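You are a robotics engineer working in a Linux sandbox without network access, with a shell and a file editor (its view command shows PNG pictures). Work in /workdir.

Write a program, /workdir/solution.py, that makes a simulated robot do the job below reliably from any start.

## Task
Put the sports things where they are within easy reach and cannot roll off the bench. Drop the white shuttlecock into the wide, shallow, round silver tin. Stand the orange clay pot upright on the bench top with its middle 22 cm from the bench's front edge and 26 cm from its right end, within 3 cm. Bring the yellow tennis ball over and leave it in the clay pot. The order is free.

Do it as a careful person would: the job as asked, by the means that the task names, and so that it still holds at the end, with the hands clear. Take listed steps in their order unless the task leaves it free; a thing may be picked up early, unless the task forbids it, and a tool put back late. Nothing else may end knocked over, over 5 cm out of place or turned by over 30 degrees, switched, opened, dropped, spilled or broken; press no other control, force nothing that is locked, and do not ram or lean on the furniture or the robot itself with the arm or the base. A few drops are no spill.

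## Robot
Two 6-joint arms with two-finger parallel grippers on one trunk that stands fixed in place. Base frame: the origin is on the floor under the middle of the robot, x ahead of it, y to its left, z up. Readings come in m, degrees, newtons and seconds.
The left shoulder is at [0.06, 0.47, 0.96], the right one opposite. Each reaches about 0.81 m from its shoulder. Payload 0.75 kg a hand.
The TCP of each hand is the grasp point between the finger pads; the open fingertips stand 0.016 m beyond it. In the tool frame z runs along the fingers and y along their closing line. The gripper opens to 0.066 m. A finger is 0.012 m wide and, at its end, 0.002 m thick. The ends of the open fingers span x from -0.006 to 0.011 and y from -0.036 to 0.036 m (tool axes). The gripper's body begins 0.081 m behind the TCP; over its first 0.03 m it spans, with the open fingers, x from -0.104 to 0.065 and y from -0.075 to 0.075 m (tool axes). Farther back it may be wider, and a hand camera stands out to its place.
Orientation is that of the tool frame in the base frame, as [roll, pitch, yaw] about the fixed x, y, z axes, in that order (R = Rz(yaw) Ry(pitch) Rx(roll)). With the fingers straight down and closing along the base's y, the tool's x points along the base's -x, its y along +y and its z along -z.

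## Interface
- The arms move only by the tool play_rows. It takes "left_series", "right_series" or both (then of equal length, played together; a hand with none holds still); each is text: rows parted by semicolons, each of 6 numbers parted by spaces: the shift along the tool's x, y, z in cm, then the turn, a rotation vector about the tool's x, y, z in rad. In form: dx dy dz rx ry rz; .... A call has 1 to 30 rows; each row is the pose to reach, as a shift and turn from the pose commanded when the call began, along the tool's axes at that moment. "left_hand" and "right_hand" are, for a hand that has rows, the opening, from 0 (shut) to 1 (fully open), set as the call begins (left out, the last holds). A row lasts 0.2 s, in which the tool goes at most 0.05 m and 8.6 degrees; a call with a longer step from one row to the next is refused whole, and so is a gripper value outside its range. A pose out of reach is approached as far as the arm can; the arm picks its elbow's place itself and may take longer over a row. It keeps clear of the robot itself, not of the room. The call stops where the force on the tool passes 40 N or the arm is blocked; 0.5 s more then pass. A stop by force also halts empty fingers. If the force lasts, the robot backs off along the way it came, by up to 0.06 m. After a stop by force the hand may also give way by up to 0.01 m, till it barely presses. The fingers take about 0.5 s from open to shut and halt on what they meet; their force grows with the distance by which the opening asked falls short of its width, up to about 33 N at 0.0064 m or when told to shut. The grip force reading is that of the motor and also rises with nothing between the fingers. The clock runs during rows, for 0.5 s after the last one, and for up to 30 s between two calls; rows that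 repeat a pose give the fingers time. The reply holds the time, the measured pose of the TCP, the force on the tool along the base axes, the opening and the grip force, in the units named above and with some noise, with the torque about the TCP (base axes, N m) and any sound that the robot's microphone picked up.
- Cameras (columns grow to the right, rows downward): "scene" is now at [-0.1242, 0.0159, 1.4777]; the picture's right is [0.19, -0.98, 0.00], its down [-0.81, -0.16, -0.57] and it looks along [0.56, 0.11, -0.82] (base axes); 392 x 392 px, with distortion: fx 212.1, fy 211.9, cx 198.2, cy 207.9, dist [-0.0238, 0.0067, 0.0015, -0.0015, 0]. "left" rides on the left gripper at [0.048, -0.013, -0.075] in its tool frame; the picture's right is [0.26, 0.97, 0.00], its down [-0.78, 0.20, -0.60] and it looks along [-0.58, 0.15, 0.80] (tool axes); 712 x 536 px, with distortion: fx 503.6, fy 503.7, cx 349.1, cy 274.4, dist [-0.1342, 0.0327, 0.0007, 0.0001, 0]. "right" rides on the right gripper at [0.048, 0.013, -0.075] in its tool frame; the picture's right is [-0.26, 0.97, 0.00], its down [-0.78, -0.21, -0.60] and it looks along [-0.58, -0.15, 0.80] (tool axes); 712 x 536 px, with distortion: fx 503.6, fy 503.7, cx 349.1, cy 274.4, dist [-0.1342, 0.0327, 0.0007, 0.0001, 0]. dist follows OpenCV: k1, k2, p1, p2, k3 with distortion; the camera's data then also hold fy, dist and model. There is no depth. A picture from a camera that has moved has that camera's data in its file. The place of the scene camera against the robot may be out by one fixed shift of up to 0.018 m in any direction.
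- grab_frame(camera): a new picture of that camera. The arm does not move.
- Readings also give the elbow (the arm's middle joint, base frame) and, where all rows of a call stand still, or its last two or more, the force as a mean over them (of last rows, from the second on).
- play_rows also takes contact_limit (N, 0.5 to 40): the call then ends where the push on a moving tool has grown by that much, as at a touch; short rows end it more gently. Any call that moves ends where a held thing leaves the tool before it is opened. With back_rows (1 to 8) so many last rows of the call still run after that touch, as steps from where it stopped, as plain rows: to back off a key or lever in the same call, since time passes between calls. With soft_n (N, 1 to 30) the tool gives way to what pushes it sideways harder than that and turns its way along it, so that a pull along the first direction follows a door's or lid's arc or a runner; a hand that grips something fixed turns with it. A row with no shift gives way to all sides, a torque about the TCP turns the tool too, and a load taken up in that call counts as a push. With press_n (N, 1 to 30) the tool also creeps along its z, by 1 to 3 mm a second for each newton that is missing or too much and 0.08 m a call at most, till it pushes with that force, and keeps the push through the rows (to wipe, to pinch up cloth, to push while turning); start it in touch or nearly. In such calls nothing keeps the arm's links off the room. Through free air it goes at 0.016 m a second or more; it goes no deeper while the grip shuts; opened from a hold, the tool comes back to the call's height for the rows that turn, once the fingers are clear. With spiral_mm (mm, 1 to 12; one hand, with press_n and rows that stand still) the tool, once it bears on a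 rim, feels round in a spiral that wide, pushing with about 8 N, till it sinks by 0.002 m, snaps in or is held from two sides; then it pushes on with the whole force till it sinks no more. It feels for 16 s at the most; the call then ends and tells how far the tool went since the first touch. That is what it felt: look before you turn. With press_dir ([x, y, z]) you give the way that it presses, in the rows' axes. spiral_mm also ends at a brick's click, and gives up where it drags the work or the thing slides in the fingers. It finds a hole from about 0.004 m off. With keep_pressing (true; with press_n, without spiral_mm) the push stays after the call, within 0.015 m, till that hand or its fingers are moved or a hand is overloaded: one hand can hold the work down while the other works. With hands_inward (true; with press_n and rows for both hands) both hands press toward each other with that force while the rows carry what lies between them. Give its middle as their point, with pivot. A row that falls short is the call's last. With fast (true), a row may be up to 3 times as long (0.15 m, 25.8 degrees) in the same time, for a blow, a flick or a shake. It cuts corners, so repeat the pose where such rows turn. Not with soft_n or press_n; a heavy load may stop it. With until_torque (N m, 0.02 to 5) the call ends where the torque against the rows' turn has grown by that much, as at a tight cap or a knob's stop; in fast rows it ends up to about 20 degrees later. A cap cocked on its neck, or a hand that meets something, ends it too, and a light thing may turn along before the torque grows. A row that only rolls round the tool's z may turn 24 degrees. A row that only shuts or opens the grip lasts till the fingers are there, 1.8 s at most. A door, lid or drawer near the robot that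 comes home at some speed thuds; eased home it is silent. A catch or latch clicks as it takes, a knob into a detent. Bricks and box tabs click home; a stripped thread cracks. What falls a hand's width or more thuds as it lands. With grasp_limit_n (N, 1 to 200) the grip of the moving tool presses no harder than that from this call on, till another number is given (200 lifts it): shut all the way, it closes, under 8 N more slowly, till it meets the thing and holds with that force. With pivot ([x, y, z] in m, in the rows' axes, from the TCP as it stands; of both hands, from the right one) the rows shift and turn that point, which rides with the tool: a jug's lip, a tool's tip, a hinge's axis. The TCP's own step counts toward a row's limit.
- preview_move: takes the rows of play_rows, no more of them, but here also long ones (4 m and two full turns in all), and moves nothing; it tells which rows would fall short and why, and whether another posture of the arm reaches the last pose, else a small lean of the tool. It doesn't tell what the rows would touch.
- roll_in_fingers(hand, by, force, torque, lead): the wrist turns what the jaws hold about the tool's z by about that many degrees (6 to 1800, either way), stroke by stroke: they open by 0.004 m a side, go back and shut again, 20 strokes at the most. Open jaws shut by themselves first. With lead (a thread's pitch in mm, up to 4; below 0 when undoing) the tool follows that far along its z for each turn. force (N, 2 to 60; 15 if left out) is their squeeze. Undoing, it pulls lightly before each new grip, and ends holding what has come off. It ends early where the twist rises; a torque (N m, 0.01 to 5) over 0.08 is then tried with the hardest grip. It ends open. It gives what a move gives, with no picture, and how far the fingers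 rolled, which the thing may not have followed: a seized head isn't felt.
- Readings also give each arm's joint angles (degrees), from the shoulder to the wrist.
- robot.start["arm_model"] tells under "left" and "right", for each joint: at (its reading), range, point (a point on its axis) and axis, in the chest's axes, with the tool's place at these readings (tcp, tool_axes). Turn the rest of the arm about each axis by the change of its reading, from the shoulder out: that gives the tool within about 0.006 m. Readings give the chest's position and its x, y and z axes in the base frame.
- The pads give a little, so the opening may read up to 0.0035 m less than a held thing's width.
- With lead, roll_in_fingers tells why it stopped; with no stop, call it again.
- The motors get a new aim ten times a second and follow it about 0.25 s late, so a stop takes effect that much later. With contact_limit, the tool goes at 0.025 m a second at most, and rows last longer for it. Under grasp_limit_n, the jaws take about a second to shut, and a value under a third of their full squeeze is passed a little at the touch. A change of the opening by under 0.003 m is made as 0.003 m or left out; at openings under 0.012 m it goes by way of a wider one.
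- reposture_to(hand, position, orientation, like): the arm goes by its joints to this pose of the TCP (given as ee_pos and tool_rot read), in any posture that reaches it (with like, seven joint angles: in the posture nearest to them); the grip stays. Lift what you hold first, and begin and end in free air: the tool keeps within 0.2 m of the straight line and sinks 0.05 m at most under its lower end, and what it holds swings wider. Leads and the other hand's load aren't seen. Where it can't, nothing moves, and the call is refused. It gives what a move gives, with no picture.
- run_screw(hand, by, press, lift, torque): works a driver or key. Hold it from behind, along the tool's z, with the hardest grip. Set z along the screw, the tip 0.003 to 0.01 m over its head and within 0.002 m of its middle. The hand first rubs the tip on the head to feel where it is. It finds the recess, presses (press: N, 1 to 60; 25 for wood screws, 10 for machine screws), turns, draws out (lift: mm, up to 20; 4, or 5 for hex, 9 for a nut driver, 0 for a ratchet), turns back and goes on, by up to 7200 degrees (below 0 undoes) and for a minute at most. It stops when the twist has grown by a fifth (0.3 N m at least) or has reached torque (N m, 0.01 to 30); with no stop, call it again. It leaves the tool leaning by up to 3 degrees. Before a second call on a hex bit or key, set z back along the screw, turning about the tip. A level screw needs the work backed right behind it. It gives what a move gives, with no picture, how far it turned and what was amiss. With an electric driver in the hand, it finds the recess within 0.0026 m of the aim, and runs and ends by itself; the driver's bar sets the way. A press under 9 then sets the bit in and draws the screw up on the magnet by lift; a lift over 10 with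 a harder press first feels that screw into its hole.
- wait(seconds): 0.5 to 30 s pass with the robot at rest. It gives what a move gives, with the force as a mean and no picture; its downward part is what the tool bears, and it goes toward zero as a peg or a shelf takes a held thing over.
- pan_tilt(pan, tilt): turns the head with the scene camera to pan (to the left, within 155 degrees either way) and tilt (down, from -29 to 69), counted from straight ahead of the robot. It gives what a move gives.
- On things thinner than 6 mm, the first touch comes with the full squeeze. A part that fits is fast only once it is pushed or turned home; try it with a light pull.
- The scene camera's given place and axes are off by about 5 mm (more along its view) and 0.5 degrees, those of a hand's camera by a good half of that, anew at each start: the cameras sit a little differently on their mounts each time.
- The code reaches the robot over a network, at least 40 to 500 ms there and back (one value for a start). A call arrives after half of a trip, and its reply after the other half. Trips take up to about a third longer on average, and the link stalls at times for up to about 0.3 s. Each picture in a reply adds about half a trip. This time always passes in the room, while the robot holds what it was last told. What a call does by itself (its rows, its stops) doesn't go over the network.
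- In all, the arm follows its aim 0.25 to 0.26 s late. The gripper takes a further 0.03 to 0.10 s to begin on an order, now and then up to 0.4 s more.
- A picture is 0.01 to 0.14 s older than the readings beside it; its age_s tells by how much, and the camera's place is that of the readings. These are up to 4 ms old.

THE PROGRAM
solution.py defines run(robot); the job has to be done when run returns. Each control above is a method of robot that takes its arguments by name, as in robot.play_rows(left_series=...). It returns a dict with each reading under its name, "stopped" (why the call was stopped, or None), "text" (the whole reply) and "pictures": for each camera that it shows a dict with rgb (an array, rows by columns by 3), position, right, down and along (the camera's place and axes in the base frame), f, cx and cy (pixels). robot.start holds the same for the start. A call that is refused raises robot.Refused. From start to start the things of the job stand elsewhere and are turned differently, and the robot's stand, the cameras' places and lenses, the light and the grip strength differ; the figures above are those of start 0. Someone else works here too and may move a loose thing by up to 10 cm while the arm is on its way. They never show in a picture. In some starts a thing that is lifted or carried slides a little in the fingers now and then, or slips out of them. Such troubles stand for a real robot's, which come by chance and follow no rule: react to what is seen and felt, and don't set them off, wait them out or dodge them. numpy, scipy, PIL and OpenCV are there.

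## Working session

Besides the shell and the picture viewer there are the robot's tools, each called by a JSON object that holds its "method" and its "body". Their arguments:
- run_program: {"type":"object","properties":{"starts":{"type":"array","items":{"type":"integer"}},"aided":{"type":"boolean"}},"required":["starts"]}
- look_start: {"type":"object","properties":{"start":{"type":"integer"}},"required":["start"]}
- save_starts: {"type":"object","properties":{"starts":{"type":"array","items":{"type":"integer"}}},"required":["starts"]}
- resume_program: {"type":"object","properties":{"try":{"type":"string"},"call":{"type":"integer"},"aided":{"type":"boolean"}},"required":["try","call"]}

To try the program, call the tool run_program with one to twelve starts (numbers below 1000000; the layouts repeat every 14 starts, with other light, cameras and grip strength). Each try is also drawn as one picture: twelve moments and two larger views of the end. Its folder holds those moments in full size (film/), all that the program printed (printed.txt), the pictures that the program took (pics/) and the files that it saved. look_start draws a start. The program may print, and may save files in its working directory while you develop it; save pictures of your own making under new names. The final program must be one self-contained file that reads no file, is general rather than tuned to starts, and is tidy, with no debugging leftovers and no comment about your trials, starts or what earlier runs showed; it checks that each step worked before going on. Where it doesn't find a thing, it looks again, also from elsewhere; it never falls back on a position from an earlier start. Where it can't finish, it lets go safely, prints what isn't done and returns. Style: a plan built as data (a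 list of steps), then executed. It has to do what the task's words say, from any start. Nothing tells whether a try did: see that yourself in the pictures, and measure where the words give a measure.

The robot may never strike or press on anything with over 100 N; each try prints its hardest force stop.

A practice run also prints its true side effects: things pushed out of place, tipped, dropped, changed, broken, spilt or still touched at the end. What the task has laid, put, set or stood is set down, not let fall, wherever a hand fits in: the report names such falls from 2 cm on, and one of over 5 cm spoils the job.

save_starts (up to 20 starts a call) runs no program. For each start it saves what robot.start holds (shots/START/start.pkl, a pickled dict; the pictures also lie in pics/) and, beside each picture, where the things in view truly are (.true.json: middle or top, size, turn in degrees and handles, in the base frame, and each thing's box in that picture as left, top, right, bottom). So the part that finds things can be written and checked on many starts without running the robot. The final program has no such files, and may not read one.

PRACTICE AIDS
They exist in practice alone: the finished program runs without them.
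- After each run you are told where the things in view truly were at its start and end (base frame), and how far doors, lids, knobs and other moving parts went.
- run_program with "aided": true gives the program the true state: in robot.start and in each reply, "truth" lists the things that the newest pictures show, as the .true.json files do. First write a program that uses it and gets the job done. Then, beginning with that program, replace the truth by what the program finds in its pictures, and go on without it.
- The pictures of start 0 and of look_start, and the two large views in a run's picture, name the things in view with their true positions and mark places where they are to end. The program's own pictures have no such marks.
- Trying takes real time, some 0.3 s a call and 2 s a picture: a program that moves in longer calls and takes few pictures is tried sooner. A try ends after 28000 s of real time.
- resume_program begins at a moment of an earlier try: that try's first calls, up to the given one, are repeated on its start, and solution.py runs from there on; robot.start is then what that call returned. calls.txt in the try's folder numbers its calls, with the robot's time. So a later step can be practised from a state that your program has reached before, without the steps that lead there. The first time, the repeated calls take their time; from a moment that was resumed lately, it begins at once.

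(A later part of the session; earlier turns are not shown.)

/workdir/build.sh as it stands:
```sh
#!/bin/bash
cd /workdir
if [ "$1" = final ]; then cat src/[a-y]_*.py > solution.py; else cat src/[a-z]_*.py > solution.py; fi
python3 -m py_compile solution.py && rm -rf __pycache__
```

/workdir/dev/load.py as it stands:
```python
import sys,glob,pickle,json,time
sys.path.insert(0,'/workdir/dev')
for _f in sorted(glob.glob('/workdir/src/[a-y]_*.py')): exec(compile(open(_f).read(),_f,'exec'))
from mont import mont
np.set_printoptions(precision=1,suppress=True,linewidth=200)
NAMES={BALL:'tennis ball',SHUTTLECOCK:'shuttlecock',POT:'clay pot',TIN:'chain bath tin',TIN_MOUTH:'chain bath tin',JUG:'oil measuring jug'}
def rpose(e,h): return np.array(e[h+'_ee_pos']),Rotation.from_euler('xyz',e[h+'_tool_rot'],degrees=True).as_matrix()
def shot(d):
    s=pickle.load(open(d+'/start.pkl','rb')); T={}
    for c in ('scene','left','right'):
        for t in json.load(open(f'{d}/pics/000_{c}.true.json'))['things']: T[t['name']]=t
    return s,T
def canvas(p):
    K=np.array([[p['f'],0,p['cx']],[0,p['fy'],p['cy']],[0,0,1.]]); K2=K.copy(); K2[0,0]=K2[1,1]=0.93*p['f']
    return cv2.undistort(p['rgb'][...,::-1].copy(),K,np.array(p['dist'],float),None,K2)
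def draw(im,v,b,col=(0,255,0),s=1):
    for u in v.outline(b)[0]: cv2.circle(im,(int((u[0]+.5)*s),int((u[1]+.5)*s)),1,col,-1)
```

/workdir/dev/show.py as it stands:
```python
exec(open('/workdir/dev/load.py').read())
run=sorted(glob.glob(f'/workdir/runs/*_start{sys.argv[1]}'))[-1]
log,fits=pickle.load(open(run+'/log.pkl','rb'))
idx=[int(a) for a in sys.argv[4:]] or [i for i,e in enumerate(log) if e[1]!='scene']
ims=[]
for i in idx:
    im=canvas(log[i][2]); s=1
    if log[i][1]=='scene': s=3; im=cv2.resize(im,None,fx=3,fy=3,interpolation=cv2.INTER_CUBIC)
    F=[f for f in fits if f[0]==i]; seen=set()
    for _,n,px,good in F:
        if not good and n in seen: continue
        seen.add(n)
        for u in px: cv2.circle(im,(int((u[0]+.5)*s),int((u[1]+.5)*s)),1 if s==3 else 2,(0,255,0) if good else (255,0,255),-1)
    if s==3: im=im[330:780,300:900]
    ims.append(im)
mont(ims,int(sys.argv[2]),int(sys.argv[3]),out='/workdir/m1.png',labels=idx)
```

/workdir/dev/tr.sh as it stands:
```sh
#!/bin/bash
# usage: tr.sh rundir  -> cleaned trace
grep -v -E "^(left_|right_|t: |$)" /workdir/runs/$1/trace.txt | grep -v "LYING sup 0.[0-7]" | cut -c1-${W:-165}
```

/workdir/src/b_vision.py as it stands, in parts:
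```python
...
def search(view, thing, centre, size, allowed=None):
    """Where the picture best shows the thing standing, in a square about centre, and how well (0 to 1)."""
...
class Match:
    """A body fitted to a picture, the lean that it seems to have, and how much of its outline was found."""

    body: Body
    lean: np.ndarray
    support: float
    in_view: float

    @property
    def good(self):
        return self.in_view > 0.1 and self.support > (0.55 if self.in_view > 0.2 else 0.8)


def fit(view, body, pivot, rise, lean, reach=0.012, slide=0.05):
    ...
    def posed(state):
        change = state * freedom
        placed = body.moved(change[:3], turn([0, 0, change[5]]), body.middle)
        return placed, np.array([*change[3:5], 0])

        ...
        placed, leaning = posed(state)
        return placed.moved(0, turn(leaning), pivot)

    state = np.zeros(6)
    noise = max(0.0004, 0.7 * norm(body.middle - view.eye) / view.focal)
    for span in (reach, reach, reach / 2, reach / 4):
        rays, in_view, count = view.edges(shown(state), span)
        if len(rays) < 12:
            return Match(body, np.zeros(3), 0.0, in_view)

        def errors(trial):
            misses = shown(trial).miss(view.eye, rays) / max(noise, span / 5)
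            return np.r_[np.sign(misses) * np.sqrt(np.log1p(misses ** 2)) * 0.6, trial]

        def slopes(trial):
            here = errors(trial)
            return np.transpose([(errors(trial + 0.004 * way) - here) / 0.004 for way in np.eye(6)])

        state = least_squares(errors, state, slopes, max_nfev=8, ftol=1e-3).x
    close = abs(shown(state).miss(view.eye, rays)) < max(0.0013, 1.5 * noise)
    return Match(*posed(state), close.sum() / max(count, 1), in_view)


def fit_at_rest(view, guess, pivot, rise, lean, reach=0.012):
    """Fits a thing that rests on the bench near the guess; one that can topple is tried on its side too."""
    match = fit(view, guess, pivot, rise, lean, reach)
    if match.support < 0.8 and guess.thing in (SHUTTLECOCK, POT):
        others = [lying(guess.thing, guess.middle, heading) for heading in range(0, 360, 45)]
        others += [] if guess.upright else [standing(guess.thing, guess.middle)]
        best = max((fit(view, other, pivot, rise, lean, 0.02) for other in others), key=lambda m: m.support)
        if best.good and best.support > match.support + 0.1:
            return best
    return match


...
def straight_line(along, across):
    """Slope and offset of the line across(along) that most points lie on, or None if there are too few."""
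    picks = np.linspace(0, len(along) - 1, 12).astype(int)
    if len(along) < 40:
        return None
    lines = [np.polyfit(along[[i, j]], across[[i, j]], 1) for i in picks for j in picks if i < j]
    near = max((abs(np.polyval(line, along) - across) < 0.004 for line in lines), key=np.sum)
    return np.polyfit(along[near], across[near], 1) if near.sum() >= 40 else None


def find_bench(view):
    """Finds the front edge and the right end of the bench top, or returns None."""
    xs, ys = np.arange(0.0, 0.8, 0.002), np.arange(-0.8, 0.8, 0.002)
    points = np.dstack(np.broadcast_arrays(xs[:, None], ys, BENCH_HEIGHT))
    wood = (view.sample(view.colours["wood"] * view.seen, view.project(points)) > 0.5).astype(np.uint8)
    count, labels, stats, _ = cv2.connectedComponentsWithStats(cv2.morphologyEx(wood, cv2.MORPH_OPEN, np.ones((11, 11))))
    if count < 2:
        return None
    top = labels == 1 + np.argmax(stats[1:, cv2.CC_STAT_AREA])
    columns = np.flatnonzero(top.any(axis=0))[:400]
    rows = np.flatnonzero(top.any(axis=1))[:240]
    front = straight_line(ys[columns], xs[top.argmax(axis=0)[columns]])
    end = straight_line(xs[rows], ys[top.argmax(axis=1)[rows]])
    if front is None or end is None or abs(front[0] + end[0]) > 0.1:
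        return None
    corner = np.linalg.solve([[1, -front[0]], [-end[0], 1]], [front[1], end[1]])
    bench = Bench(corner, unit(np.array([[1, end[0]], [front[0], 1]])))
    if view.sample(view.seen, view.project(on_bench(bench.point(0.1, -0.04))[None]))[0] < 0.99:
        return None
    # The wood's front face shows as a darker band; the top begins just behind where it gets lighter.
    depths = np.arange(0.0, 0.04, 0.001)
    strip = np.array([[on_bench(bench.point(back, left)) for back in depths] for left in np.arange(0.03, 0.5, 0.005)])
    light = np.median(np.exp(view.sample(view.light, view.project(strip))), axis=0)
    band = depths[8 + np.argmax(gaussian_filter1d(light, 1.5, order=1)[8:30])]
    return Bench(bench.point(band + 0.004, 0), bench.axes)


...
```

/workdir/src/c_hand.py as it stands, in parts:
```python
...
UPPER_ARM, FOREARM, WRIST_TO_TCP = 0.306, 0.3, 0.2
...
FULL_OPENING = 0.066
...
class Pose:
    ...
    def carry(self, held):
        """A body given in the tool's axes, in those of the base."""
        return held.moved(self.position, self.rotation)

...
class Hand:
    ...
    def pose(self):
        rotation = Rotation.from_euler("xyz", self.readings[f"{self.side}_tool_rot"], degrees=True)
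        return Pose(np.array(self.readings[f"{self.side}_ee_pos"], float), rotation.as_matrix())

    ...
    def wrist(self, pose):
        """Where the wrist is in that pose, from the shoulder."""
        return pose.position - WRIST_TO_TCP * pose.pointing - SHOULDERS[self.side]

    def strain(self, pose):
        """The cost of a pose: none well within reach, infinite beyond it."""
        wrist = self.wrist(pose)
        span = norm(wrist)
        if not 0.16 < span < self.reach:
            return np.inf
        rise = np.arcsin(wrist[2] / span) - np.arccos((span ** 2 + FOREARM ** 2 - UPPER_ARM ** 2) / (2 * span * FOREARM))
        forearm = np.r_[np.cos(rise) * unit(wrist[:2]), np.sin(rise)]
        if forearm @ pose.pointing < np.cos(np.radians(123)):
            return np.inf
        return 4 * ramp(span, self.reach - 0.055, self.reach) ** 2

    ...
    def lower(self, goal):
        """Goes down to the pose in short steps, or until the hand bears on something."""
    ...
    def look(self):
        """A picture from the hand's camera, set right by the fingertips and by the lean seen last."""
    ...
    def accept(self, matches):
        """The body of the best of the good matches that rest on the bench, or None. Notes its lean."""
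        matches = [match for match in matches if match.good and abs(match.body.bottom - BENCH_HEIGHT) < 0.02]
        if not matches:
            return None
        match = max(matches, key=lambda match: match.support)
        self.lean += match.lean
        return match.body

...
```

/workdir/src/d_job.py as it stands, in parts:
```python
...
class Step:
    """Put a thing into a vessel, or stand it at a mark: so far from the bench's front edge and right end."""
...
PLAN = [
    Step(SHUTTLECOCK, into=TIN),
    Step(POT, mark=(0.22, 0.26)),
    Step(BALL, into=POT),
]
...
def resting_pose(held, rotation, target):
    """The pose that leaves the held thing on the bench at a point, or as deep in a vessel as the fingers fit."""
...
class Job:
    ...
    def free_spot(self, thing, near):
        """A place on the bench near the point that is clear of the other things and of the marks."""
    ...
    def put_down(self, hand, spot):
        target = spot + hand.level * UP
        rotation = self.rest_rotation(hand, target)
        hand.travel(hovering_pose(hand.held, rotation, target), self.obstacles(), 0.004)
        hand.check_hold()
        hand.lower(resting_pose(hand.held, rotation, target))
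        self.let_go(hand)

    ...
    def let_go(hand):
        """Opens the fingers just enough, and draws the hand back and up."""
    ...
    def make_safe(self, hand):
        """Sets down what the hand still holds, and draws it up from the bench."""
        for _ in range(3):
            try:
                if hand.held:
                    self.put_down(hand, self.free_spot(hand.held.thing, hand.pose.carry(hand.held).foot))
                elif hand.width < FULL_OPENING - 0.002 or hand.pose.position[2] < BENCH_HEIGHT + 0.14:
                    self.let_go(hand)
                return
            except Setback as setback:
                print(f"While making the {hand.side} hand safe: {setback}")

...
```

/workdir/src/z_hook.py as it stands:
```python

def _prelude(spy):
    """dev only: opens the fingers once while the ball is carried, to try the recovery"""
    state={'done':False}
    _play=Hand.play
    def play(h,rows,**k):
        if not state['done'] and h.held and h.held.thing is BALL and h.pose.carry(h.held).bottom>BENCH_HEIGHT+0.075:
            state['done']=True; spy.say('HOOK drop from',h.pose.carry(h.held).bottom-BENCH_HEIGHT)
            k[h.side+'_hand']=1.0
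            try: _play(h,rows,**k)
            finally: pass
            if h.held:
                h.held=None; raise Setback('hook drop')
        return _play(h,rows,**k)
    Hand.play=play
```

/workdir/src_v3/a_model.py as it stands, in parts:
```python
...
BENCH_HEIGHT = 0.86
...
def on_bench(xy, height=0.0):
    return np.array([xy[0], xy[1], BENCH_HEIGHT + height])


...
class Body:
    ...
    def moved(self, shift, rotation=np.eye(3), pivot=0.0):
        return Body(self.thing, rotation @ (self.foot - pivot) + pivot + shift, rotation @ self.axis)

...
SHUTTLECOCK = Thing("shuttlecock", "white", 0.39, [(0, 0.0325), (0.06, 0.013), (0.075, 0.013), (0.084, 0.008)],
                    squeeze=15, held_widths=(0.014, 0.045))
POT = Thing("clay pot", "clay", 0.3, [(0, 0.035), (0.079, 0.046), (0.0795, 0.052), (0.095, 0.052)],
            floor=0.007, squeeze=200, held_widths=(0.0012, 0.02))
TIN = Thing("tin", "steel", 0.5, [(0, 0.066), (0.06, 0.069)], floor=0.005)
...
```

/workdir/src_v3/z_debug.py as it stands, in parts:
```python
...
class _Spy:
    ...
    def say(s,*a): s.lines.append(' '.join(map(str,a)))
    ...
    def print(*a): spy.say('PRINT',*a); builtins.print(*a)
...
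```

View /workdir/runs/012_start2013/film.png

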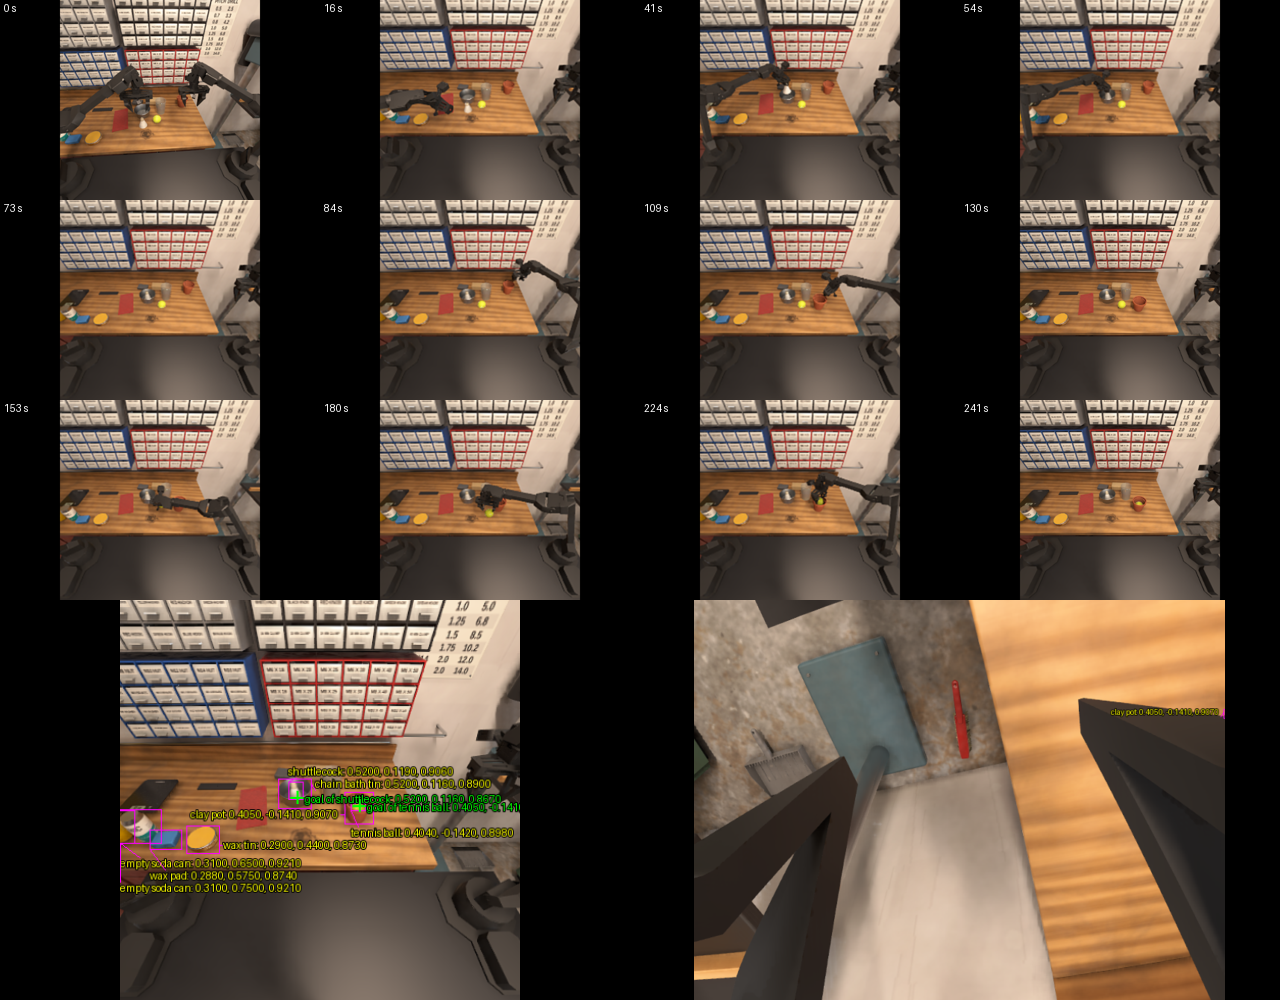

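```bash
cd /workdir && mkdir -p hooks && mv src/z_hook.py hooks/drop_ball.py && cat > hooks/paths.py <<'EOF'

def _prelude(spy):
    """dev only: forces the rare paths"""
    global sight
    st={'blind':3,'relay':True,'moved':set()}
    # the mark lies where the ball is
    ball=spy.truth['tennis ball']['centre']
    top=[t for t in spy.start['truth'] if t['name']=='parts bench top'][0]
    ty=(top.get('top') or top.get('centre'))[1]
    PLAN[1]=Step(POT,mark=(max(ball[0]-0.19,0.14),ball[1]-0.02-(ty-0.7)))
    print('HOOK mark',PLAN[1].mark, 'goal',0.19+PLAN[1].mark[0],ty-0.7+PLAN[1].mark[1])
    _sight=sight
    def sight(view,thing,*a,**k):
        if thing is SHUTTLECOCK and st['blind']:
            st['blind']-=1; return None
        return _sight(view,thing,*a,**k)
    _cg=Job.choose_grip
    def cg(j,body,target,hands):
        if st['relay'] and body.thing is SHUTTLECOCK:
            st['relay']=False; spy.say('HOOK relay'); return None
        return _cg(j,body,target,hands)
    Job.choose_grip=cg
    _lu=Job.line_up
    def lu(j,hand,vessel):
        if vessel not in st['moved']:
            st['moved'].add(vessel); spy.say('HOOK vessel thought elsewhere')
            d=np.array([-0.04,0.04 if vessel is TIN else -0.04,0])
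            j.sighted[vessel]=j.sighted[vessel].moved(d); j.bodies[vessel]=j.bodies[vessel].moved(d)
        return _lu(j,hand,vessel)
    Job.line_up=lu
EOF
cp hooks/paths.py src/z_hook.py; ./build.sh; python3 -c "
import json;print([t for t in json.load(open('shots/3/pics/000_scene.true.json'))['things'] if 'bench top' in t['name']])"
```

```text
[{'name': 'parts bench top', 'top': [0.43, 0.3, 0.86], 'size': [1.24, 0.4], 'yaw': -90.0}]
```

{"method": "run_program", "body": {"starts": [2015,2016,2017,2018,2019], "aided": true}}

```text
start 2015: the program ran to its end; ended at 303 s after 179 calls; force stops 0; side effects: none; picture: runs/013_start2015/film.png
truly, at the start (base frame, m): shuttlecock middle [0.335, 0.114, 0.902], turned -49.0 degrees; chain bath tin middle [0.483, 0.182, 0.89], turned 91.0 degrees; clay pot middle [0.609, -0.183, 0.907], turned 142.0 degrees; parts bench top top [0.43, 0.35, 0.86], turned -90.0 degrees; tennis ball middle [0.462, 0.048, 0.893], turned 43.0 degrees; oil measuring jug middle [0.566, -0.02, 0.925], turned -90.0 degrees; shop rag middle [0.47, 0.351, 0.861], its own corners [[0.339, 0.385, 0.861], [0.34, 0.383, 0.863], [0.575, 0.43, 0.863], [0.575, 0.432, 0.861]], 52% lying open
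truly, at the end (base frame, m): shuttlecock middle [0.493, 0.186, 0.906], turned -27.0 degrees; chain bath tin middle [0.483, 0.182, 0.89], turned 91.0 degrees; clay pot middle [0.464, 0.031, 0.907], turned 178.0 degrees; parts bench top top [0.43, 0.35, 0.86], turned -90.0 degrees; tennis ball middle [0.464, 0.032, 0.898], turned 78.0 degrees; empty soda can middle [0.31, 0.7, 0.921], turned -90.0 degrees; wax tin middle [0.29, 0.49, 0.873], turned -90.0 degrees; wax pad middle [0.288, 0.625, 0.874]; shop rag middle [0.47, 0.351, 0.861], its own corners [[0.339, 0.385, 0.861], [0.34, 0.383, 0.863], [0.575, 0.43, 0.863], [0.575, 0.432, 0.861]], 52% lying open
truly, parts that move: drill press chuck guard turns from 0 (shut) to 100 (open) degrees: 0 at the start, 0 to 0 on the way, 0 at the end; M12 x 50 drawer slides from 0 (shut) to 115 (open) mm: 0 at the start, 0 to 0 on the way, 0 at the end; M10 x 40 drawer slides from 0 (shut) to 115 (open) mm: 0 at the start, 0 to 0 on the way, 0 at the end; M12 x 40 drawer slides from 0 (shut) to 115 (open) mm: 0 at the start, 0 to 0 on the way, 0 at the end; M8 x 40 drawer slides from 0 (shut) to 115 (open) mm: 0 at the start, 0 to 0 on the way, 0 at the end; M6 x 40 drawer slides from 0 (shut) to 115 (open) mm: 0 at the start, 0 to 0 on the way, 0 at the end; angles drawer slides from 0 (shut) to 408 (open) mm: 0 at the start, 0 to 0 on the way, 0 at the end; M12 x 20 drawer slides from 0 (shut) to 115 (open) mm: 0 at the start, 0 to 0 on the way, 0 at the end
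HOOK mark (0.272, 0.378) goal 0.462 0.028000000000000025
All done.

start 2016: the program ran to its end; ended at 318 s after 182 calls; force stops 0; side effects: none; picture: runs/013_start2016/film.png
truly, at the start (base frame, m): shuttlecock middle [0.287, 0.352, 0.902], turned -88.0 degrees; chain bath tin middle [0.461, 0.232, 0.89], turned -81.0 degrees; clay pot middle [0.567, -0.125, 0.907], turned -60.0 degrees; parts bench top top [0.43, 0.4, 0.86], turned -90.0 degrees; tennis ball middle [0.374, 0.1, 0.893], turned 85.0 degrees; oil measuring jug middle [0.54, 0.062, 0.925], turned -90.0 degrees; shop rag middle [0.47, 0.401, 0.861], its own corners [[0.339, 0.435, 0.861], [0.34, 0.433, 0.863], [0.575, 0.48, 0.863], [0.575, 0.482, 0.861]], 52% lying open; wax tin middle [0.29, 0.54, 0.873], turned -90.0 degrees
truly, at the end (base frame, m): shuttlecock middle [0.469, 0.234, 0.906], turned -86.0 degrees; chain bath tin middle [0.461, 0.232, 0.89], turned -80.0 degrees; clay pot middle [0.368, 0.084, 0.907], turned -39.0 degrees; parts bench top top [0.43, 0.4, 0.86], turned -90.0 degrees; tennis ball middle [0.368, 0.084, 0.898], turned 83.0 degrees; wax tin middle [0.29, 0.54, 0.873], turned -90.0 degrees; wax pad middle [0.288, 0.675, 0.874]; empty soda can middle [0.31, 0.75, 0.921], turned -90.0 degrees; drill press chuck guard middle [0.395, -0.757, 1.208], turned to 0.0 degrees (shut 0.0, open 100.0); shop rag middle [0.47, 0.401, 0.861], its own corners [[0.339, 0.435, 0.861], [0.34, 0.433, 0.863], [0.575, 0.48, 0.863], [0.575, 0.482, 0.861]], 52% lying open; drill press chuck middle [0.46, -0.75, 1.135], turned to 0.0 degrees (shut 0.0, open 360.0)
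truly, parts that move: drill press chuck guard turns from 0 (shut) to 100 (open) degrees: 0 at the start, 0 to 0 on the way, 0 at the end; drill press chuck turns from 0 (shut) to 360 (open) degrees: 0 at the start, 0 to 0 on the way, 0 at the end; drill press switch turns from 0 (shut) to 50 (open) degrees: -0 at the start, -0 to -0 on the way, -0 at the end; drill press quill slides from 0 (shut) to 80 (open) mm: -0 at the start, -0 to -0 on the way, -0 at the end; M10 x 50 drawer slides from 0 (shut) to 115 (open) mm: 0 at the start, 0 to 0 on the way, 0 at the end; M12 x 50 drawer slides from 0 (shut) to 115 (open) mm: 0 at the start, 0 to 0 on the way, 0 at the end; M8 x 50 drawer slides from 0 (shut) to 115 (open) mm: 0 at the start, 0 to 0 on the way, 0 at the end; M6 x 50 drawer slides from 0 (shut) to 115 (open) mm: 0 at the start, 0 to 0 on the way, 0 at the end
HOOK mark (0.184, 0.37999999999999995) goal 0.374 0.08000000000000002
Setback: the shuttlecock is nowhere to be seen
All done.

start 2017: the program ran to its end; ended at 324 s after 185 calls; force stops 0; side effects: none; picture: runs/013_start2017/film.png
truly, at the start (base frame, m): shuttlecock middle [0.303, 0.165, 0.902], turned -111.0 degrees; chain bath tin middle [0.523, 0.162, 0.89], turned 124.0 degrees; clay pot middle [0.56, -0.148, 0.907], turned 0.0 degrees; parts bench top top [0.43, 0.35, 0.86], turned -90.0 degrees; tennis ball middle [0.303, -0.002, 0.893], turned -6.0 degrees; oil measuring jug middle [0.523, -0.02, 0.925], turned -90.0 degrees; shop rag middle [0.47, 0.351, 0.861], its own corners [[0.339, 0.385, 0.861], [0.34, 0.383, 0.863], [0.575, 0.43, 0.863], [0.575, 0.432, 0.861]], 52% lying open
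truly, at the end (base frame, m): shuttlecock middle [0.531, 0.158, 0.906], turned -98.0 degrees; chain bath tin middle [0.523, 0.162, 0.89], turned 124.0 degrees; clay pot middle [0.321, -0.019, 0.907], turned 34.0 degrees; parts bench top top [0.43, 0.35, 0.86], turned -90.0 degrees; tennis ball middle [0.32, -0.018, 0.898], turned 9.0 degrees; empty soda can middle [0.31, 0.7, 0.921], turned -90.0 degrees; wax pad middle [0.288, 0.625, 0.874]; wax tin middle [0.29, 0.49, 0.873], turned -90.0 degrees; empty soda can middle [0.31, 0.8, 0.921], turned -90.0 degrees; shop rag middle [0.47, 0.351, 0.861], its own corners [[0.339, 0.385, 0.861], [0.34, 0.383, 0.863], [0.575, 0.43, 0.863], [0.575, 0.432, 0.861]], 52% lying open
truly, parts that move: M10 x 50 drawer slides from 0 (shut) to 115 (open) mm: 0 at the start, 0 to 0 on the way, 0 at the end; M12 x 50 drawer slides from 0 (shut) to 115 (open) mm: 0 at the start, 0 to 0 on the way, 0 at the end; M10 x 40 drawer slides from 0 (shut) to 115 (open) mm: 0 at the start, 0 to 0 on the way, 0 at the end; M8 x 40 drawer slides from 0 (shut) to 115 (open) mm: 0 at the start, 0 to 0 on the way, 0 at the end; M12 x 40 drawer slides from 0 (shut) to 115 (open) mm: 0 at the start, 0 to 0 on the way, 0 at the end; M6 x 40 drawer slides from 0 (shut) to 115 (open) mm: 0 at the start, 0 to 0 on the way, 0 at the end; M14 washer drawer slides from 0 (shut) to 115 (open) mm: 0 at the start, 0 to 0 on the way, 0 at the end; M16 washer drawer slides from 0 (shut) to 115 (open) mm: 0 at the start, 0 to 0 on the way, 0 at the end
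HOOK mark (0.14, 0.32799999999999996) goal 0.33 -0.02200000000000002
Setback: the shuttlecock is nowhere to be seen
All done.

start 2018: the program ran to its end; ended at 298 s after 160 calls; force stops 0; side effects: none; picture: runs/013_start2018/film.png
truly, at the start (base frame, m): shuttlecock middle [0.421, 0.158, 0.902], turned -71.0 degrees; chain bath tin middle [0.549, 0.13, 0.89], turned 88.0 degrees; clay pot middle [0.553, -0.257, 0.907], turned 172.0 degrees; parts bench top top [0.43, 0.3, 0.86], turned -90.0 degrees; tennis ball middle [0.341, 0.056, 0.893], turned -94.0 degrees; oil measuring jug middle [0.54, -0.049, 0.925], turned -90.0 degrees; shop rag middle [0.47, 0.301, 0.861], its own corners [[0.339, 0.335, 0.861], [0.34, 0.333, 0.863], [0.575, 0.38, 0.863], [0.575, 0.382, 0.861]], 52% lying open
truly, at the end (base frame, m): shuttlecock middle [0.547, 0.126, 0.906], turned -64.0 degrees; chain bath tin middle [0.549, 0.13, 0.89], turned 88.0 degrees; clay pot middle [0.342, 0.034, 0.907], turned -149.0 degrees; parts bench top top [0.43, 0.3, 0.86], turned -90.0 degrees; tennis ball middle [0.341, 0.034, 0.898], turned -88.0 degrees; empty soda can middle [0.31, 0.65, 0.921], turned -90.0 degrees; wax pad middle [0.288, 0.575, 0.874]; wax tin middle [0.29, 0.44, 0.873], turned -90.0 degrees; empty soda can middle [0.31, 0.75, 0.921], turned -90.0 degrees
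truly, parts that move: M12 x 50 drawer slides from 0 (shut) to 115 (open) mm: 0 at the start, 0 to 0 on the way, 0 at the end; M10 x 40 drawer slides from 0 (shut) to 115 (open) mm: 0 at the start, 0 to 0 on the way, 0 at the end; M8 x 40 drawer slides from 0 (shut) to 115 (open) mm: 0 at the start, 0 to 0 on the way, 0 at the end; M12 x 40 drawer slides from 0 (shut) to 115 (open) mm: 0 at the start, 0 to 0 on the way, 0 at the end; M10 x 30 drawer slides from 0 (shut) to 115 (open) mm: 0 at the start, 0 to 0 on the way, 0 at the end; M8 x 30 drawer slides from 0 (shut) to 115 (open) mm: 0 at the start, 0 to 0 on the way, 0 at the end; M12 x 16 drawer slides from 0 (shut) to 115 (open) mm: 0 at the start, 0 to 0 on the way, 0 at the end; 32 mm bearing drawer slides from 0 (shut) to 115 (open) mm: 0 at the start, 0 to 0 on the way, 0 at the end
HOOK mark (0.15100000000000002, 0.43599999999999994) goal 0.341 0.035999999999999976
Setback: the shuttlecock is not where the hand came to take it
All done.

start 2019: the program ran to its end; ended at 368 s after 177 calls; force stops 0; side effects: none; picture: runs/013_start2019/film.png
truly, at the start (base frame, m): shuttlecock middle [0.317, 0.15, 0.902], turned 18.0 degrees; chain bath tin middle [0.537, 0.112, 0.89], turned -119.0 degrees; clay pot middle [0.491, -0.316, 0.907], turned -93.0 degrees; parts bench top top [0.43, 0.3, 0.86], turned -90.0 degrees; tennis ball middle [0.374, 0.007, 0.893], turned 20.0 degrees; oil measuring jug middle [0.54, -0.042, 0.925], turned -90.0 degrees; shop rag middle [0.47, 0.301, 0.861], its own corners [[0.339, 0.335, 0.861], [0.34, 0.333, 0.863], [0.575, 0.38, 0.863], [0.575, 0.382, 0.861]], 52% lying open; angles drawer middle [0.416, -0.07, 0.723], slid to 0.0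 (shut 0.0, open 0.408)
truly, at the end (base frame, m): shuttlecock middle [0.54, 0.113, 0.906], turned 30.0 degrees; chain bath tin middle [0.537, 0.112, 0.89], turned -119.0 degrees; clay pot middle [0.386, -0.007, 0.907], turned -65.0 degrees; parts bench top top [0.43, 0.3, 0.86], turned -90.0 degrees; tennis ball middle [0.385, -0.006, 0.898], turned 23.0 degrees; empty soda can middle [0.31, 0.65, 0.921], turned -90.0 degrees; wax pad middle [0.288, 0.575, 0.874]; wax tin middle [0.29, 0.44, 0.873], turned -90.0 degrees; empty soda can middle [0.31, 0.75, 0.921], turned -90.0 degrees
truly, parts that move: angles drawer slides from 0 (shut) to 408 (open) mm: 0 at the start, 0 to 0 on the way, 0 at the end; M10 x 50 drawer slides from 0 (shut) to 115 (open) mm: 0 at the start, 0 to 0 on the way, 0 at the end; M12 x 50 drawer slides from 0 (shut) to 115 (open) mm: 0 at the start, 0 to 0 on the way, 0 at the end; M8 x 50 drawer slides from 0 (shut) to 115 (open) mm: 0 at the start, 0 to 0 on the way, 0 at the end; M10 x 40 drawer slides from 0 (shut) to 115 (open) mm: 0 at the start, 0 to 0 on the way, 0 at the end; M12 x 40 drawer slides from 0 (shut) to 115 (open) mm: 0 at the start, 0 to 0 on the way, 0 at the end; M8 x 40 drawer slides from 0 (shut) to 115 (open) mm: 0 at the start, 0 to 0 on the way, 0 at the end; M6 x 40 drawer slides from 0 (shut) to 115 (open) mm: 0 at the start, 0 to 0 on the way, 0 at the end
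HOOK mark (0.184, 0.38699999999999996) goal 0.374 -0.013000000000000012
All done.
```

```bash
cd /workdir && for r in 013_start2016 013_start2017; do echo == $r; W=150 dev/tr.sh $r | grep -m1 -B100 "PRINT Setback" | grep -E "PIC|shuttle|PRINT" ; done; python3 dev/show.py 2016 3 560 3 4 5; cp m1.png m2.png;  python3 dev/show.py 2017 3 560 3 4 5; python3 -c "
import cv2,numpy as np
cv2.imwrite('/workdir/m1.png',np.vstack([cv2.imread('/workdir/m2.png'),cv2.imread('/workdir/m1.png')]))"
```

```text
== 013_start2016
PRINT HOOK mark (0.184, 0.37999999999999995) goal 0.374 0.08000000000000002
  PIC 0 scene
  PIC 1 scene
  PIC 2 scene
  PIC 3 right
    search shuttlecock [ 235.5 -283.7] 0.28
  PIC 4 left
    search shuttlecock [255.5 328.3] 0.28
  PIC 5 left
    search shuttlecock [199.5 628.3] 0.16
> attempt shuttlecock into the tin
PRINT Setback: the shuttlecock is nowhere to be seen
== 013_start2017
PRINT HOOK mark (0.14, 0.32799999999999996) goal 0.33 -0.02200000000000002
  PIC 0 scene
  PIC 1 scene
  PIC 2 scene
  PIC 3 right
    search shuttlecock [ 316.6 -322.1] 0.14
  PIC 4 left
    search shuttlecock [244.6 313.9] 0.43
    fit shuttlecock   sup 0.00 view 0.85 at [244.6 313.9 902. ] chg [0. 0. 0.] lean [0. 0.] err [-58.4 148.9   0. ]
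  PIC 5 left
    search shuttlecock [280.6 429.9] 0.14
> attempt shuttlecock into the tin
PRINT Setback: the shuttlecock is nowhere to be seen
```

View /workdir/m1.png

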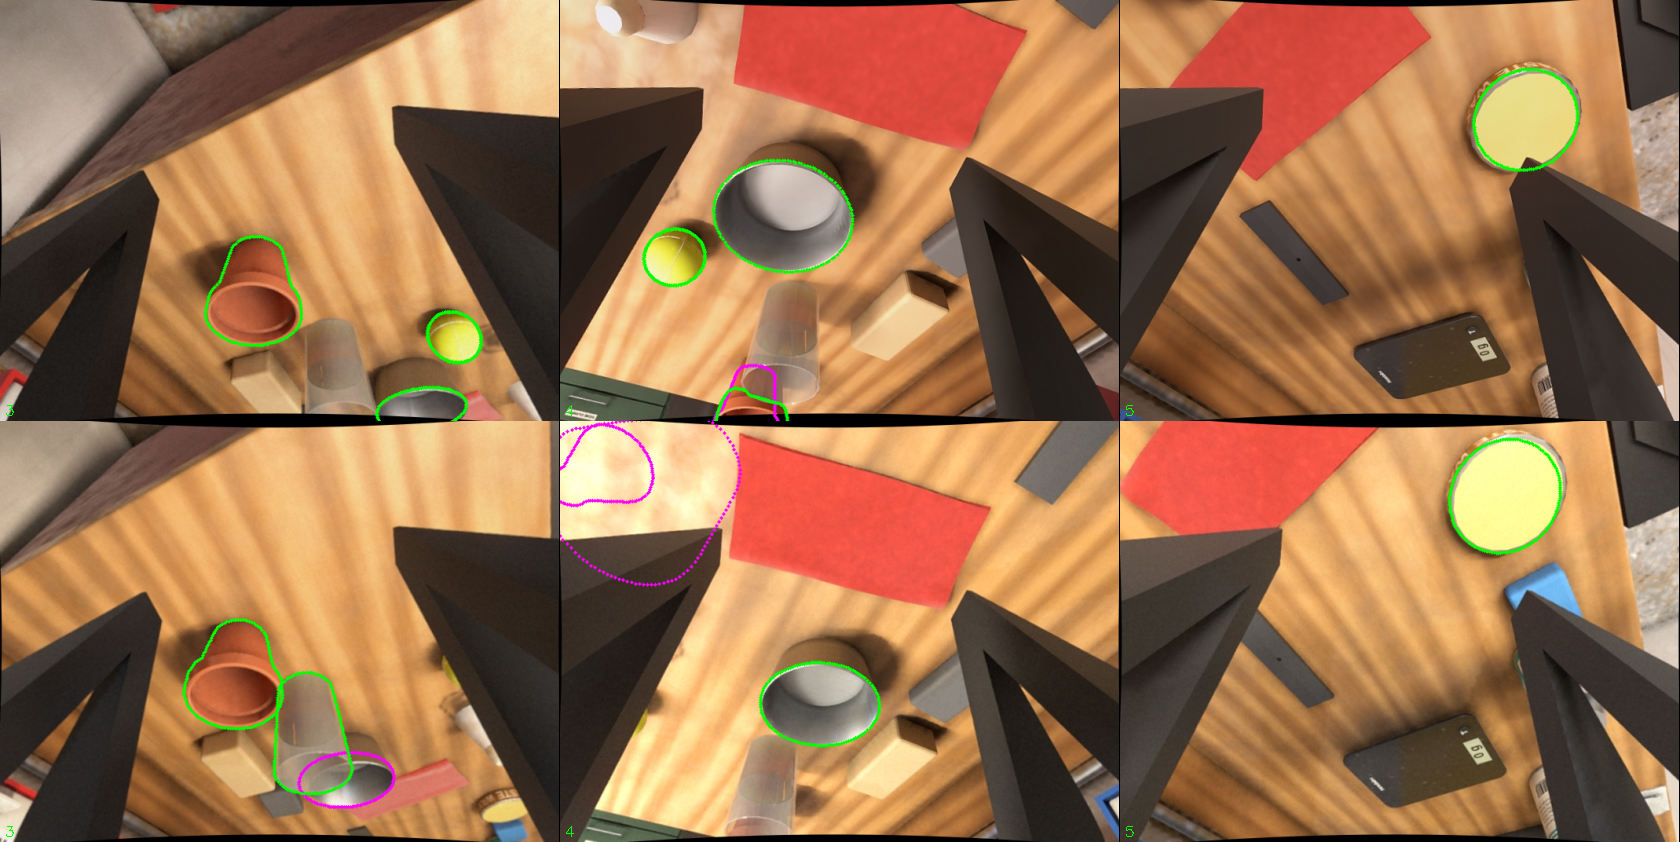

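```bash
cd /workdir && rm src/z_hook.py && for r in 013_start2016 013_start2017; do dev/tr.sh $r | grep -A8 "PIC 5 left" | grep tennis; done; python3 - <<'EOF'
import glob,re,numpy as np
# release heights
R={'tennis ball':[],'shuttlecock':[]}
for r in sorted(glob.glob('/workdir/runs/01[0-3]*')):
    L=open(r+'/trace.txt').read().split('\n'); last={}; mode=None
    for i,l in enumerate(L):
        m=re.search(r'TRUTH (.*?) \[(.*?)\]',l)
        if m: last[m[1]]=float(m[2].split(',')[2])
        if l.startswith('> attempt'): thing='tennis ball' if 'tennis' in l else 'shuttlecock' if 'shuttle' in l else None
        if l.startswith('> put_'): mode=l
        if l.startswith('> survey'): mode=None
        if l.startswith('> let_go') and mode and 'into' in mode and 'PRINT' not in L[i-1] and thing in last: R[thing].append(last[thing])
print({k:np.round(np.sort(v),3).tolist() for k,v in R.items()})
EOF
awk 'length>120{print FILENAME": "FNR": "length}' src/[a-d]*.py
```

```text
    search tennis ball [283.5 532.3] 0.61
    fit tennis ball   sup 0.87 view 0.84 at [306.1 492.7 978.5] chg [ 22.5 -39.5  85.5] lean [0. 0.] err [-67.9 392.7  85.5]
    search tennis ball [316.6 485.9] 0.60
    fit tennis ball   sup 0.98 view 1.00 at [309.5 450.2 985. ] chg [ -7.1 -35.7  92. ] lean [0. 0.] err [  6.5 452.2  92. ]
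{'tennis ball': [0.929, 0.931, 0.931, 0.933, 0.936, 0.936, 0.936, 0.936, 0.937, 0.938, 0.938, 0.938, 0.938, 0.939, 0.94, 0.941, 0.941, 0.941, 0.942, 0.942, 0.942, 0.942, 0.942, 0.943, 0.943, 0.945, 0.945, 0.945, 0.946, 0.946, 0.946, 0.946, 0.947, 0.948, 0.948], 'shuttlecock': [0.906, 0.908, 0.908, 0.909, 0.909, 0.909, 0.909, 0.909, 0.91, 0.91, 0.91, 0.91, 0.91, 0.91, 0.91, 0.91, 0.91, 0.911, 0.911, 0.911, 0.912, 0.912, 0.912, 0.912, 0.912, 0.912, 0.912, 0.912, 0.912, 0.913, 0.913, 0.913, 0.914, 0.914]}
src/b_vision.py: 207: 121
src/c_hand.py: 121: 121
```

```bash
cd /workdir && python3 - <<'EOF'
import glob,re,numpy as np
for r in sorted(glob.glob('/workdir/runs/01[0-3]*')):
    L=open(r+'/trace.txt').read().split('\n'); last={}; mode=None
    for i,l in enumerate(L):
        m=re.search(r'TRUTH (.*?) \[(.*?)\]',l)
        if m: last[m[1]]=float(m[2].split(',')[2])
        if l.startswith('> attempt'): thing='tennis ball' if 'tennis' in l else None
        if l.startswith('> put_'): mode=l
        if l.startswith('> survey'): mode=None
        if l.startswith('> let_go') and mode and 'into' in mode and 'PRINT' not in L[i-1] and thing in last: print(r[-13:],last[thing],l[9:],end=' | ')
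EOF
echo; dev/tr.sh 012_start2011 | tail -62 | head -48
```

```text
010_start1002 0.945 tilt 5 | 010_start1003 0.936 tilt 10 | 010_start1004 0.948 tilt 15 | 010_start1005 0.941 tilt 0 | 010_start1006 0.946 tilt 15 | 010_start1007 0.943 tilt 5 | 010_start1008 0.942 tilt 15 | 010_start1009 0.933 tilt 10 | 010_start1010 0.945 tilt 0 | 010_start1011 0.94 tilt 0 | 010_start1012 0.946 tilt 15 | 010_start1013 0.938 tilt 0 | 011_start1004 0.931 tilt 10 | 011_start1010 0.941 tilt 0 | 011_start2001 0.941 tilt 5 | 011_start2002 0.942 tilt 15 | 011_start2003 0.942 tilt 5 | 011_start2004 0.946 tilt 0 | 011_start2005 0.936 tilt 0 | 011_start2006 0.938 tilt 15 | 011_start2007 0.938 tilt 0 | 011_start2008 0.931 tilt 5 | 011_start2009 0.939 tilt 0 | 011_start2010 0.937 tilt 5 | 012_start1004 0.942 tilt 15 | 012_start2006 0.948 tilt 15 | 012_start2011 0.942 tilt 5 | 012_start2012 0.938 tilt 15 | 012_start2013 0.936 tilt 0 | 012_start2014 0.929 tilt 15 | 013_start2015 0.945 tilt 25 | 013_start2016 0.943 tilt 0 | 013_start2017 0.946 tilt 15 | 013_start2018 0.936 tilt 5 | 013_start2019 0.947 tilt 15 | 
  #73 t174 r n5 d [ 1.7 -0.3 16.8] p [389.9  77.5 898.5] F [-12.7, -20.6, 0.6] w 0.066 0.0 s551 
      TRUTH tennis ball [0.388, 0.088, 0.893] tilt 12
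  #74 t176 r n6 d [0. 0. 0.] p [390.4  78.9 897.2] F [-6.4, -9.0, 1.6] w 0.0598 20.8 s552 
  #75 t179 r n8 d [-14.    0.1 -24.3] p [389.5  77.7 907.4] F [-3.3, -4.1, -4.0] w 0.0598 21.0 s557 
      TRUTH tennis ball [0.388, 0.087, 0.902] tilt 14
  #76 t180 r n5 d [ -9.8  -0.1 -14.9] p [390.1  78.5 913.2] F [-2.1, -1.8, -9.3] w 0.0598 21.5 s559 
      TRUTH tennis ball [0.389, 0.088, 0.908] tilt 14
  #77 t182 r n4 d [ -6.2   0.  -10.3] p [391.3  79.6 928.7] F [16.3, 27.7, 0.4] w 0.0598 20.7 s559 
      TRUTH tennis ball [0.39, 0.089, 0.924] tilt 12
  PIC 23 right
    fit tennis ball held  sup 0.94 view 0.70 at [394.7  84.  920.1] chg [ 3.7  3.2 -1.4] lean [-2.9  1.2] err [ 4.7 -5.  -3.9]
> put_into
  #78 t184 r n6 d [ -2.6   0.2 -59.9] p [377.4  56.3 983.6] F [12.6, 20.7, -1.3] w 0.0598 21.1 s548 
      TRUTH tennis ball [0.377, 0.065, 0.979] tilt 11
  #79 t186 r n5 d [ -0.7   0.2 -45.7] p [ 365.7   36.3 1024.7] F [13.6, 21.7, 0.7] w 0.0598 20.6 s544 
      TRUTH tennis ball [0.366, 0.045, 1.02] tilt 12
  #80 t188 r n6 d [ 40.1 -38.3 -22.9] p [ 373.7  -21.6 1025.9] F [13.3, 17.5, 1.6] w 0.0598 21.1 s537 
      TRUTH tennis ball [0.374, -0.015, 1.02] tilt 21
  #81 t190 r n6 d [ 40.1 -42.1 -14.8] p [ 383.4  -81.7 1024.8] F [16.0, 19.3, 3.3] w 0.0598 21.5 s530 
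      TRUTH tennis ball [0.385, -0.077, 1.018] tilt 30
  #82 t192 r n5 d [ 29.1 -34.4  -5.3] p [ 389.9 -125.8 1023.1] F [15.6, 17.3, 3.5] w 0.0598 21.1 s529 
      TRUTH tennis ball [0.391, -0.123, 1.015] tilt 37
  #83 t193 r n5 d [-49.7  -0.9   4.3] p [ 421.9  -94.9 1039.6] F [-18.0, -20.0, -10.8] w 0.0598 21.0 s572 
      TRUTH tennis ball [0.422, -0.091, 1.032] tilt 36
  #84 t194 r n3 d [-3.6  0.7 17. ] p [ 425.6  -91.2 1023.3] F [-11.5, -13.1, -4.8] w 0.0598 20.9 s573 
      TRUTH tennis ball [0.426, -0.088, 1.016] tilt 38
  PIC 24 scene
    search clay pot [428.9 -92.1] 0.68
    fit clay pot   sup 0.98 view 0.76 at [422.4 -88.9 907.5] chg [-6.5  3.2  0. ] lean [0. 0.] err [ 4.4 -4.9  0.5]
  #85 t197 r n7 d [ 1.9  0.9 25.1] p [427.4 -89.1 996.7] F [8.1, 7.6, 7.2] w 0.0598 21.0 s564 
      TRUTH tennis ball [0.428, -0.086, 0.989] tilt 38
  PIC 25 right
    fit tennis ball held  sup 0.99 view 0.71 at [428.8 -89.3 986.7] chg [-0.1 -0.7  0.1] lean [-0.9  0.5] err [ 0.8 -3.3 -2.3]
    fit clay pot   sup 1.00 view 0.20 at [419.  -87.2 907.9] chg [-4.7  5.3  3.3] lean [-0.1  0.3] err [ 1.  -3.2  0.9]
  #86 t199 r n4 d [ 2.7  7.9 10.2] p [420.8 -85.3 981.2] F [9.2, 9.5, 4.3] w 0.0598 21.3 s558 
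      TRUTH tennis ball [0.421, -0.082, 0.973] tilt 38
  PIC 26 right
    fit tennis ball held  sup 0.99 view 0.70 at [421.9 -85.2 971.4] chg [-0.2  0.4  0.2] lean [ 0.1 -0.7] err [ 0.9 -3.2 -1.6]
    fit clay pot   sup 1.00 view 0.23 at [418.6 -87.4 908.2] chg [-0.4 -0.2  0.4] lean [-0.1 -0. ] err [ 0.6 -3.4  1.2]
  #87 t201 r n4 d [ 1.3  0.4 11.9] p [420.3 -84.8 963.7] F [14.9, 16.0, 4.0] w 0.0598 21.3 s551 
      TRUTH tennis ball [0.421, -0.081, 0.956] tilt 38
  #88 t203 r n4 d [ 1.4 -0.3 11.9] p [420.5 -84.9 950.1] F [16.1, 15.7, 2.2] w 0.0598 21.3 s545 
      TRUTH tennis ball [0.421, -0.081, 0.942] tilt 38
> let_go tilt 5
  #89 t205 r n6 d [0. 0. 0.] p [420.2 -85.6 948.4] F [14.8, 14.6, 1.3] w 0.066 0.0 s543 
      TRUTH tennis ball [0.419, -0.084, 0.898] tilt 23
  #90 t208 r n10 d [ -1.7   0.  -40. ] p [417.9 -87.4 981.1] F [0.1, -0.3, -8.6] w 0.066 0.0 s555 
  #91 t210 r n6 d [ -1.2  -0.4 -67.2] p [ 414.9  -90.2 1053.9] F [1.3, 1.2, -5.4] w 0.066 0.1 s580 
```

```bash
cd /workdir && python3 - <<'EOF'
def sub(f,a,b):
    s=open(f).read(); assert s.count(a)==1,(f,a,s.count(a)); open(f,'w').write(s.replace(a,b))
B,C,D='src/b_vision.py','src/c_hand.py','src/d_job.py'
sub(B,'''    """A body fitted to a picture, the lean that it seems to have, and how much of its outline was found."""

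    body: Body
    lean: np.ndarray
    support: float
    in_view: float

    @property
    def good(self):
        return self.in_view > 0.1 and self.support > (0.55 if self.in_view > 0.2 else 0.8)
''','''    """A body fitted to a picture."""

    body: Body
    lean: np.ndarray  # that it seems to have
    rise: float  # over the guess; a thing of another size seems to float or sink
    in_view: float  # the share of its outline that the picture holds
    support: float  # the share of that on which an edge was found

    @property
    def good(self):
        return abs(self.rise) < 0.02 and self.in_view > 0.1 and self.support > (0.55 if self.in_view > 0.2 else 0.8)
''')
sub(B,'return Match(body, np.zeros(3), 0.0, in_view)','return Match(body, np.zeros(3), 0.0, in_view, 0.0)')
sub(B,'return Match(*posed(state), close.sum() / max(count, 1), in_view)','return Match(*posed(state), state[2] * rise, in_view, close.sum() / max(count, 1))')
sub(B,'if best.good and best.support > match.support + 0.1:','if best.good and best.in_view > 0.5 and best.support > match.support + 0.1:')
sub(B,'''    count, labels, stats, _ = cv2.connectedComponentsWithStats(cv2.morphologyEx(wood, cv2.MORPH_OPEN, np.ones((11, 11))))
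''','''    wood = cv2.morphologyEx(wood, cv2.MORPH_OPEN, np.ones((11, 11)))
    count, labels, stats, _ = cv2.connectedComponentsWithStats(wood)
''')
sub(B,'''    picks = np.linspace(0, len(along) - 1, 12).astype(int)
    if len(along) < 40:
        return None
''','''    if len(along) < 40:
        return None
    picks = np.linspace(0, len(along) - 1, 12).astype(int)
''')
sub(C,'''        """The body of the best of the good matches that rest on the bench, or None. Notes its lean."""
        matches = [match for match in matches if match.good and abs(match.body.bottom - BENCH_HEIGHT) < 0.02]
        if not matches:
            return None
        match = max(matches, key=lambda match: match.support)
''','''        """The body of the best match, if that is a good one; its lean is noted for the next look."""
        match = max(matches, key=lambda match: match.good * match.support)
        if not match.good:
            return None
''')
sub(C,'''        rise = np.arcsin(wrist[2] / span) - np.arccos((span ** 2 + FOREARM ** 2 - UPPER_ARM ** 2) / (2 * span * FOREARM))
''','''        bend = np.arccos((span ** 2 + FOREARM ** 2 - UPPER_ARM ** 2) / (2 * span * FOREARM))
        rise = np.arcsin(wrist[2] / span) - bend
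''')
sub(D,'''        for _ in range(3):
            try:
                if hand.held:
                    self.put_down(hand, self.free_spot(hand.held.thing, hand.pose.carry(hand.held).foot))
                elif hand.width < FULL_OPENING - 0.002 or hand.pose.position[2] < BENCH_HEIGHT + 0.14:
                    self.let_go(hand)
''','''        for tried in range(4):
            try:
                below = hand.held and on_bench(hand.pose.carry(hand.held).middle, hand.level)
                if hand.held and tried < 2:
                    self.put_down(hand, self.free_spot(hand.held.thing, below))
                elif hand.held:
                    hand.lower(resting_pose(hand.held, hand.pose.rotation, below))
                if hand.held or hand.width < FULL_OPENING - 0.002 or hand.pose.position[2] < BENCH_HEIGHT + 0.14:
                    self.let_go(hand)
''')
EOF
sed -n '/def make_safe/,/def execute/p' src/d_job.py
```

```text
    def make_safe(self, hand):
        """Sets down what the hand still holds, and draws it up from the bench."""
        for tried in range(4):
            try:
                below = hand.held and on_bench(hand.pose.carry(hand.held).middle, hand.level)
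                if hand.held and tried < 2:
                    self.put_down(hand, self.free_spot(hand.held.thing, below))
                elif hand.held:
                    hand.lower(resting_pose(hand.held, hand.pose.rotation, below))
                if hand.held or hand.width < FULL_OPENING - 0.002 or hand.pose.position[2] < BENCH_HEIGHT + 0.14:
                    self.let_go(hand)
                return
            except Setback as setback:
                print(f"While making the {hand.side} hand safe: {setback}")

    def execute(self):
```

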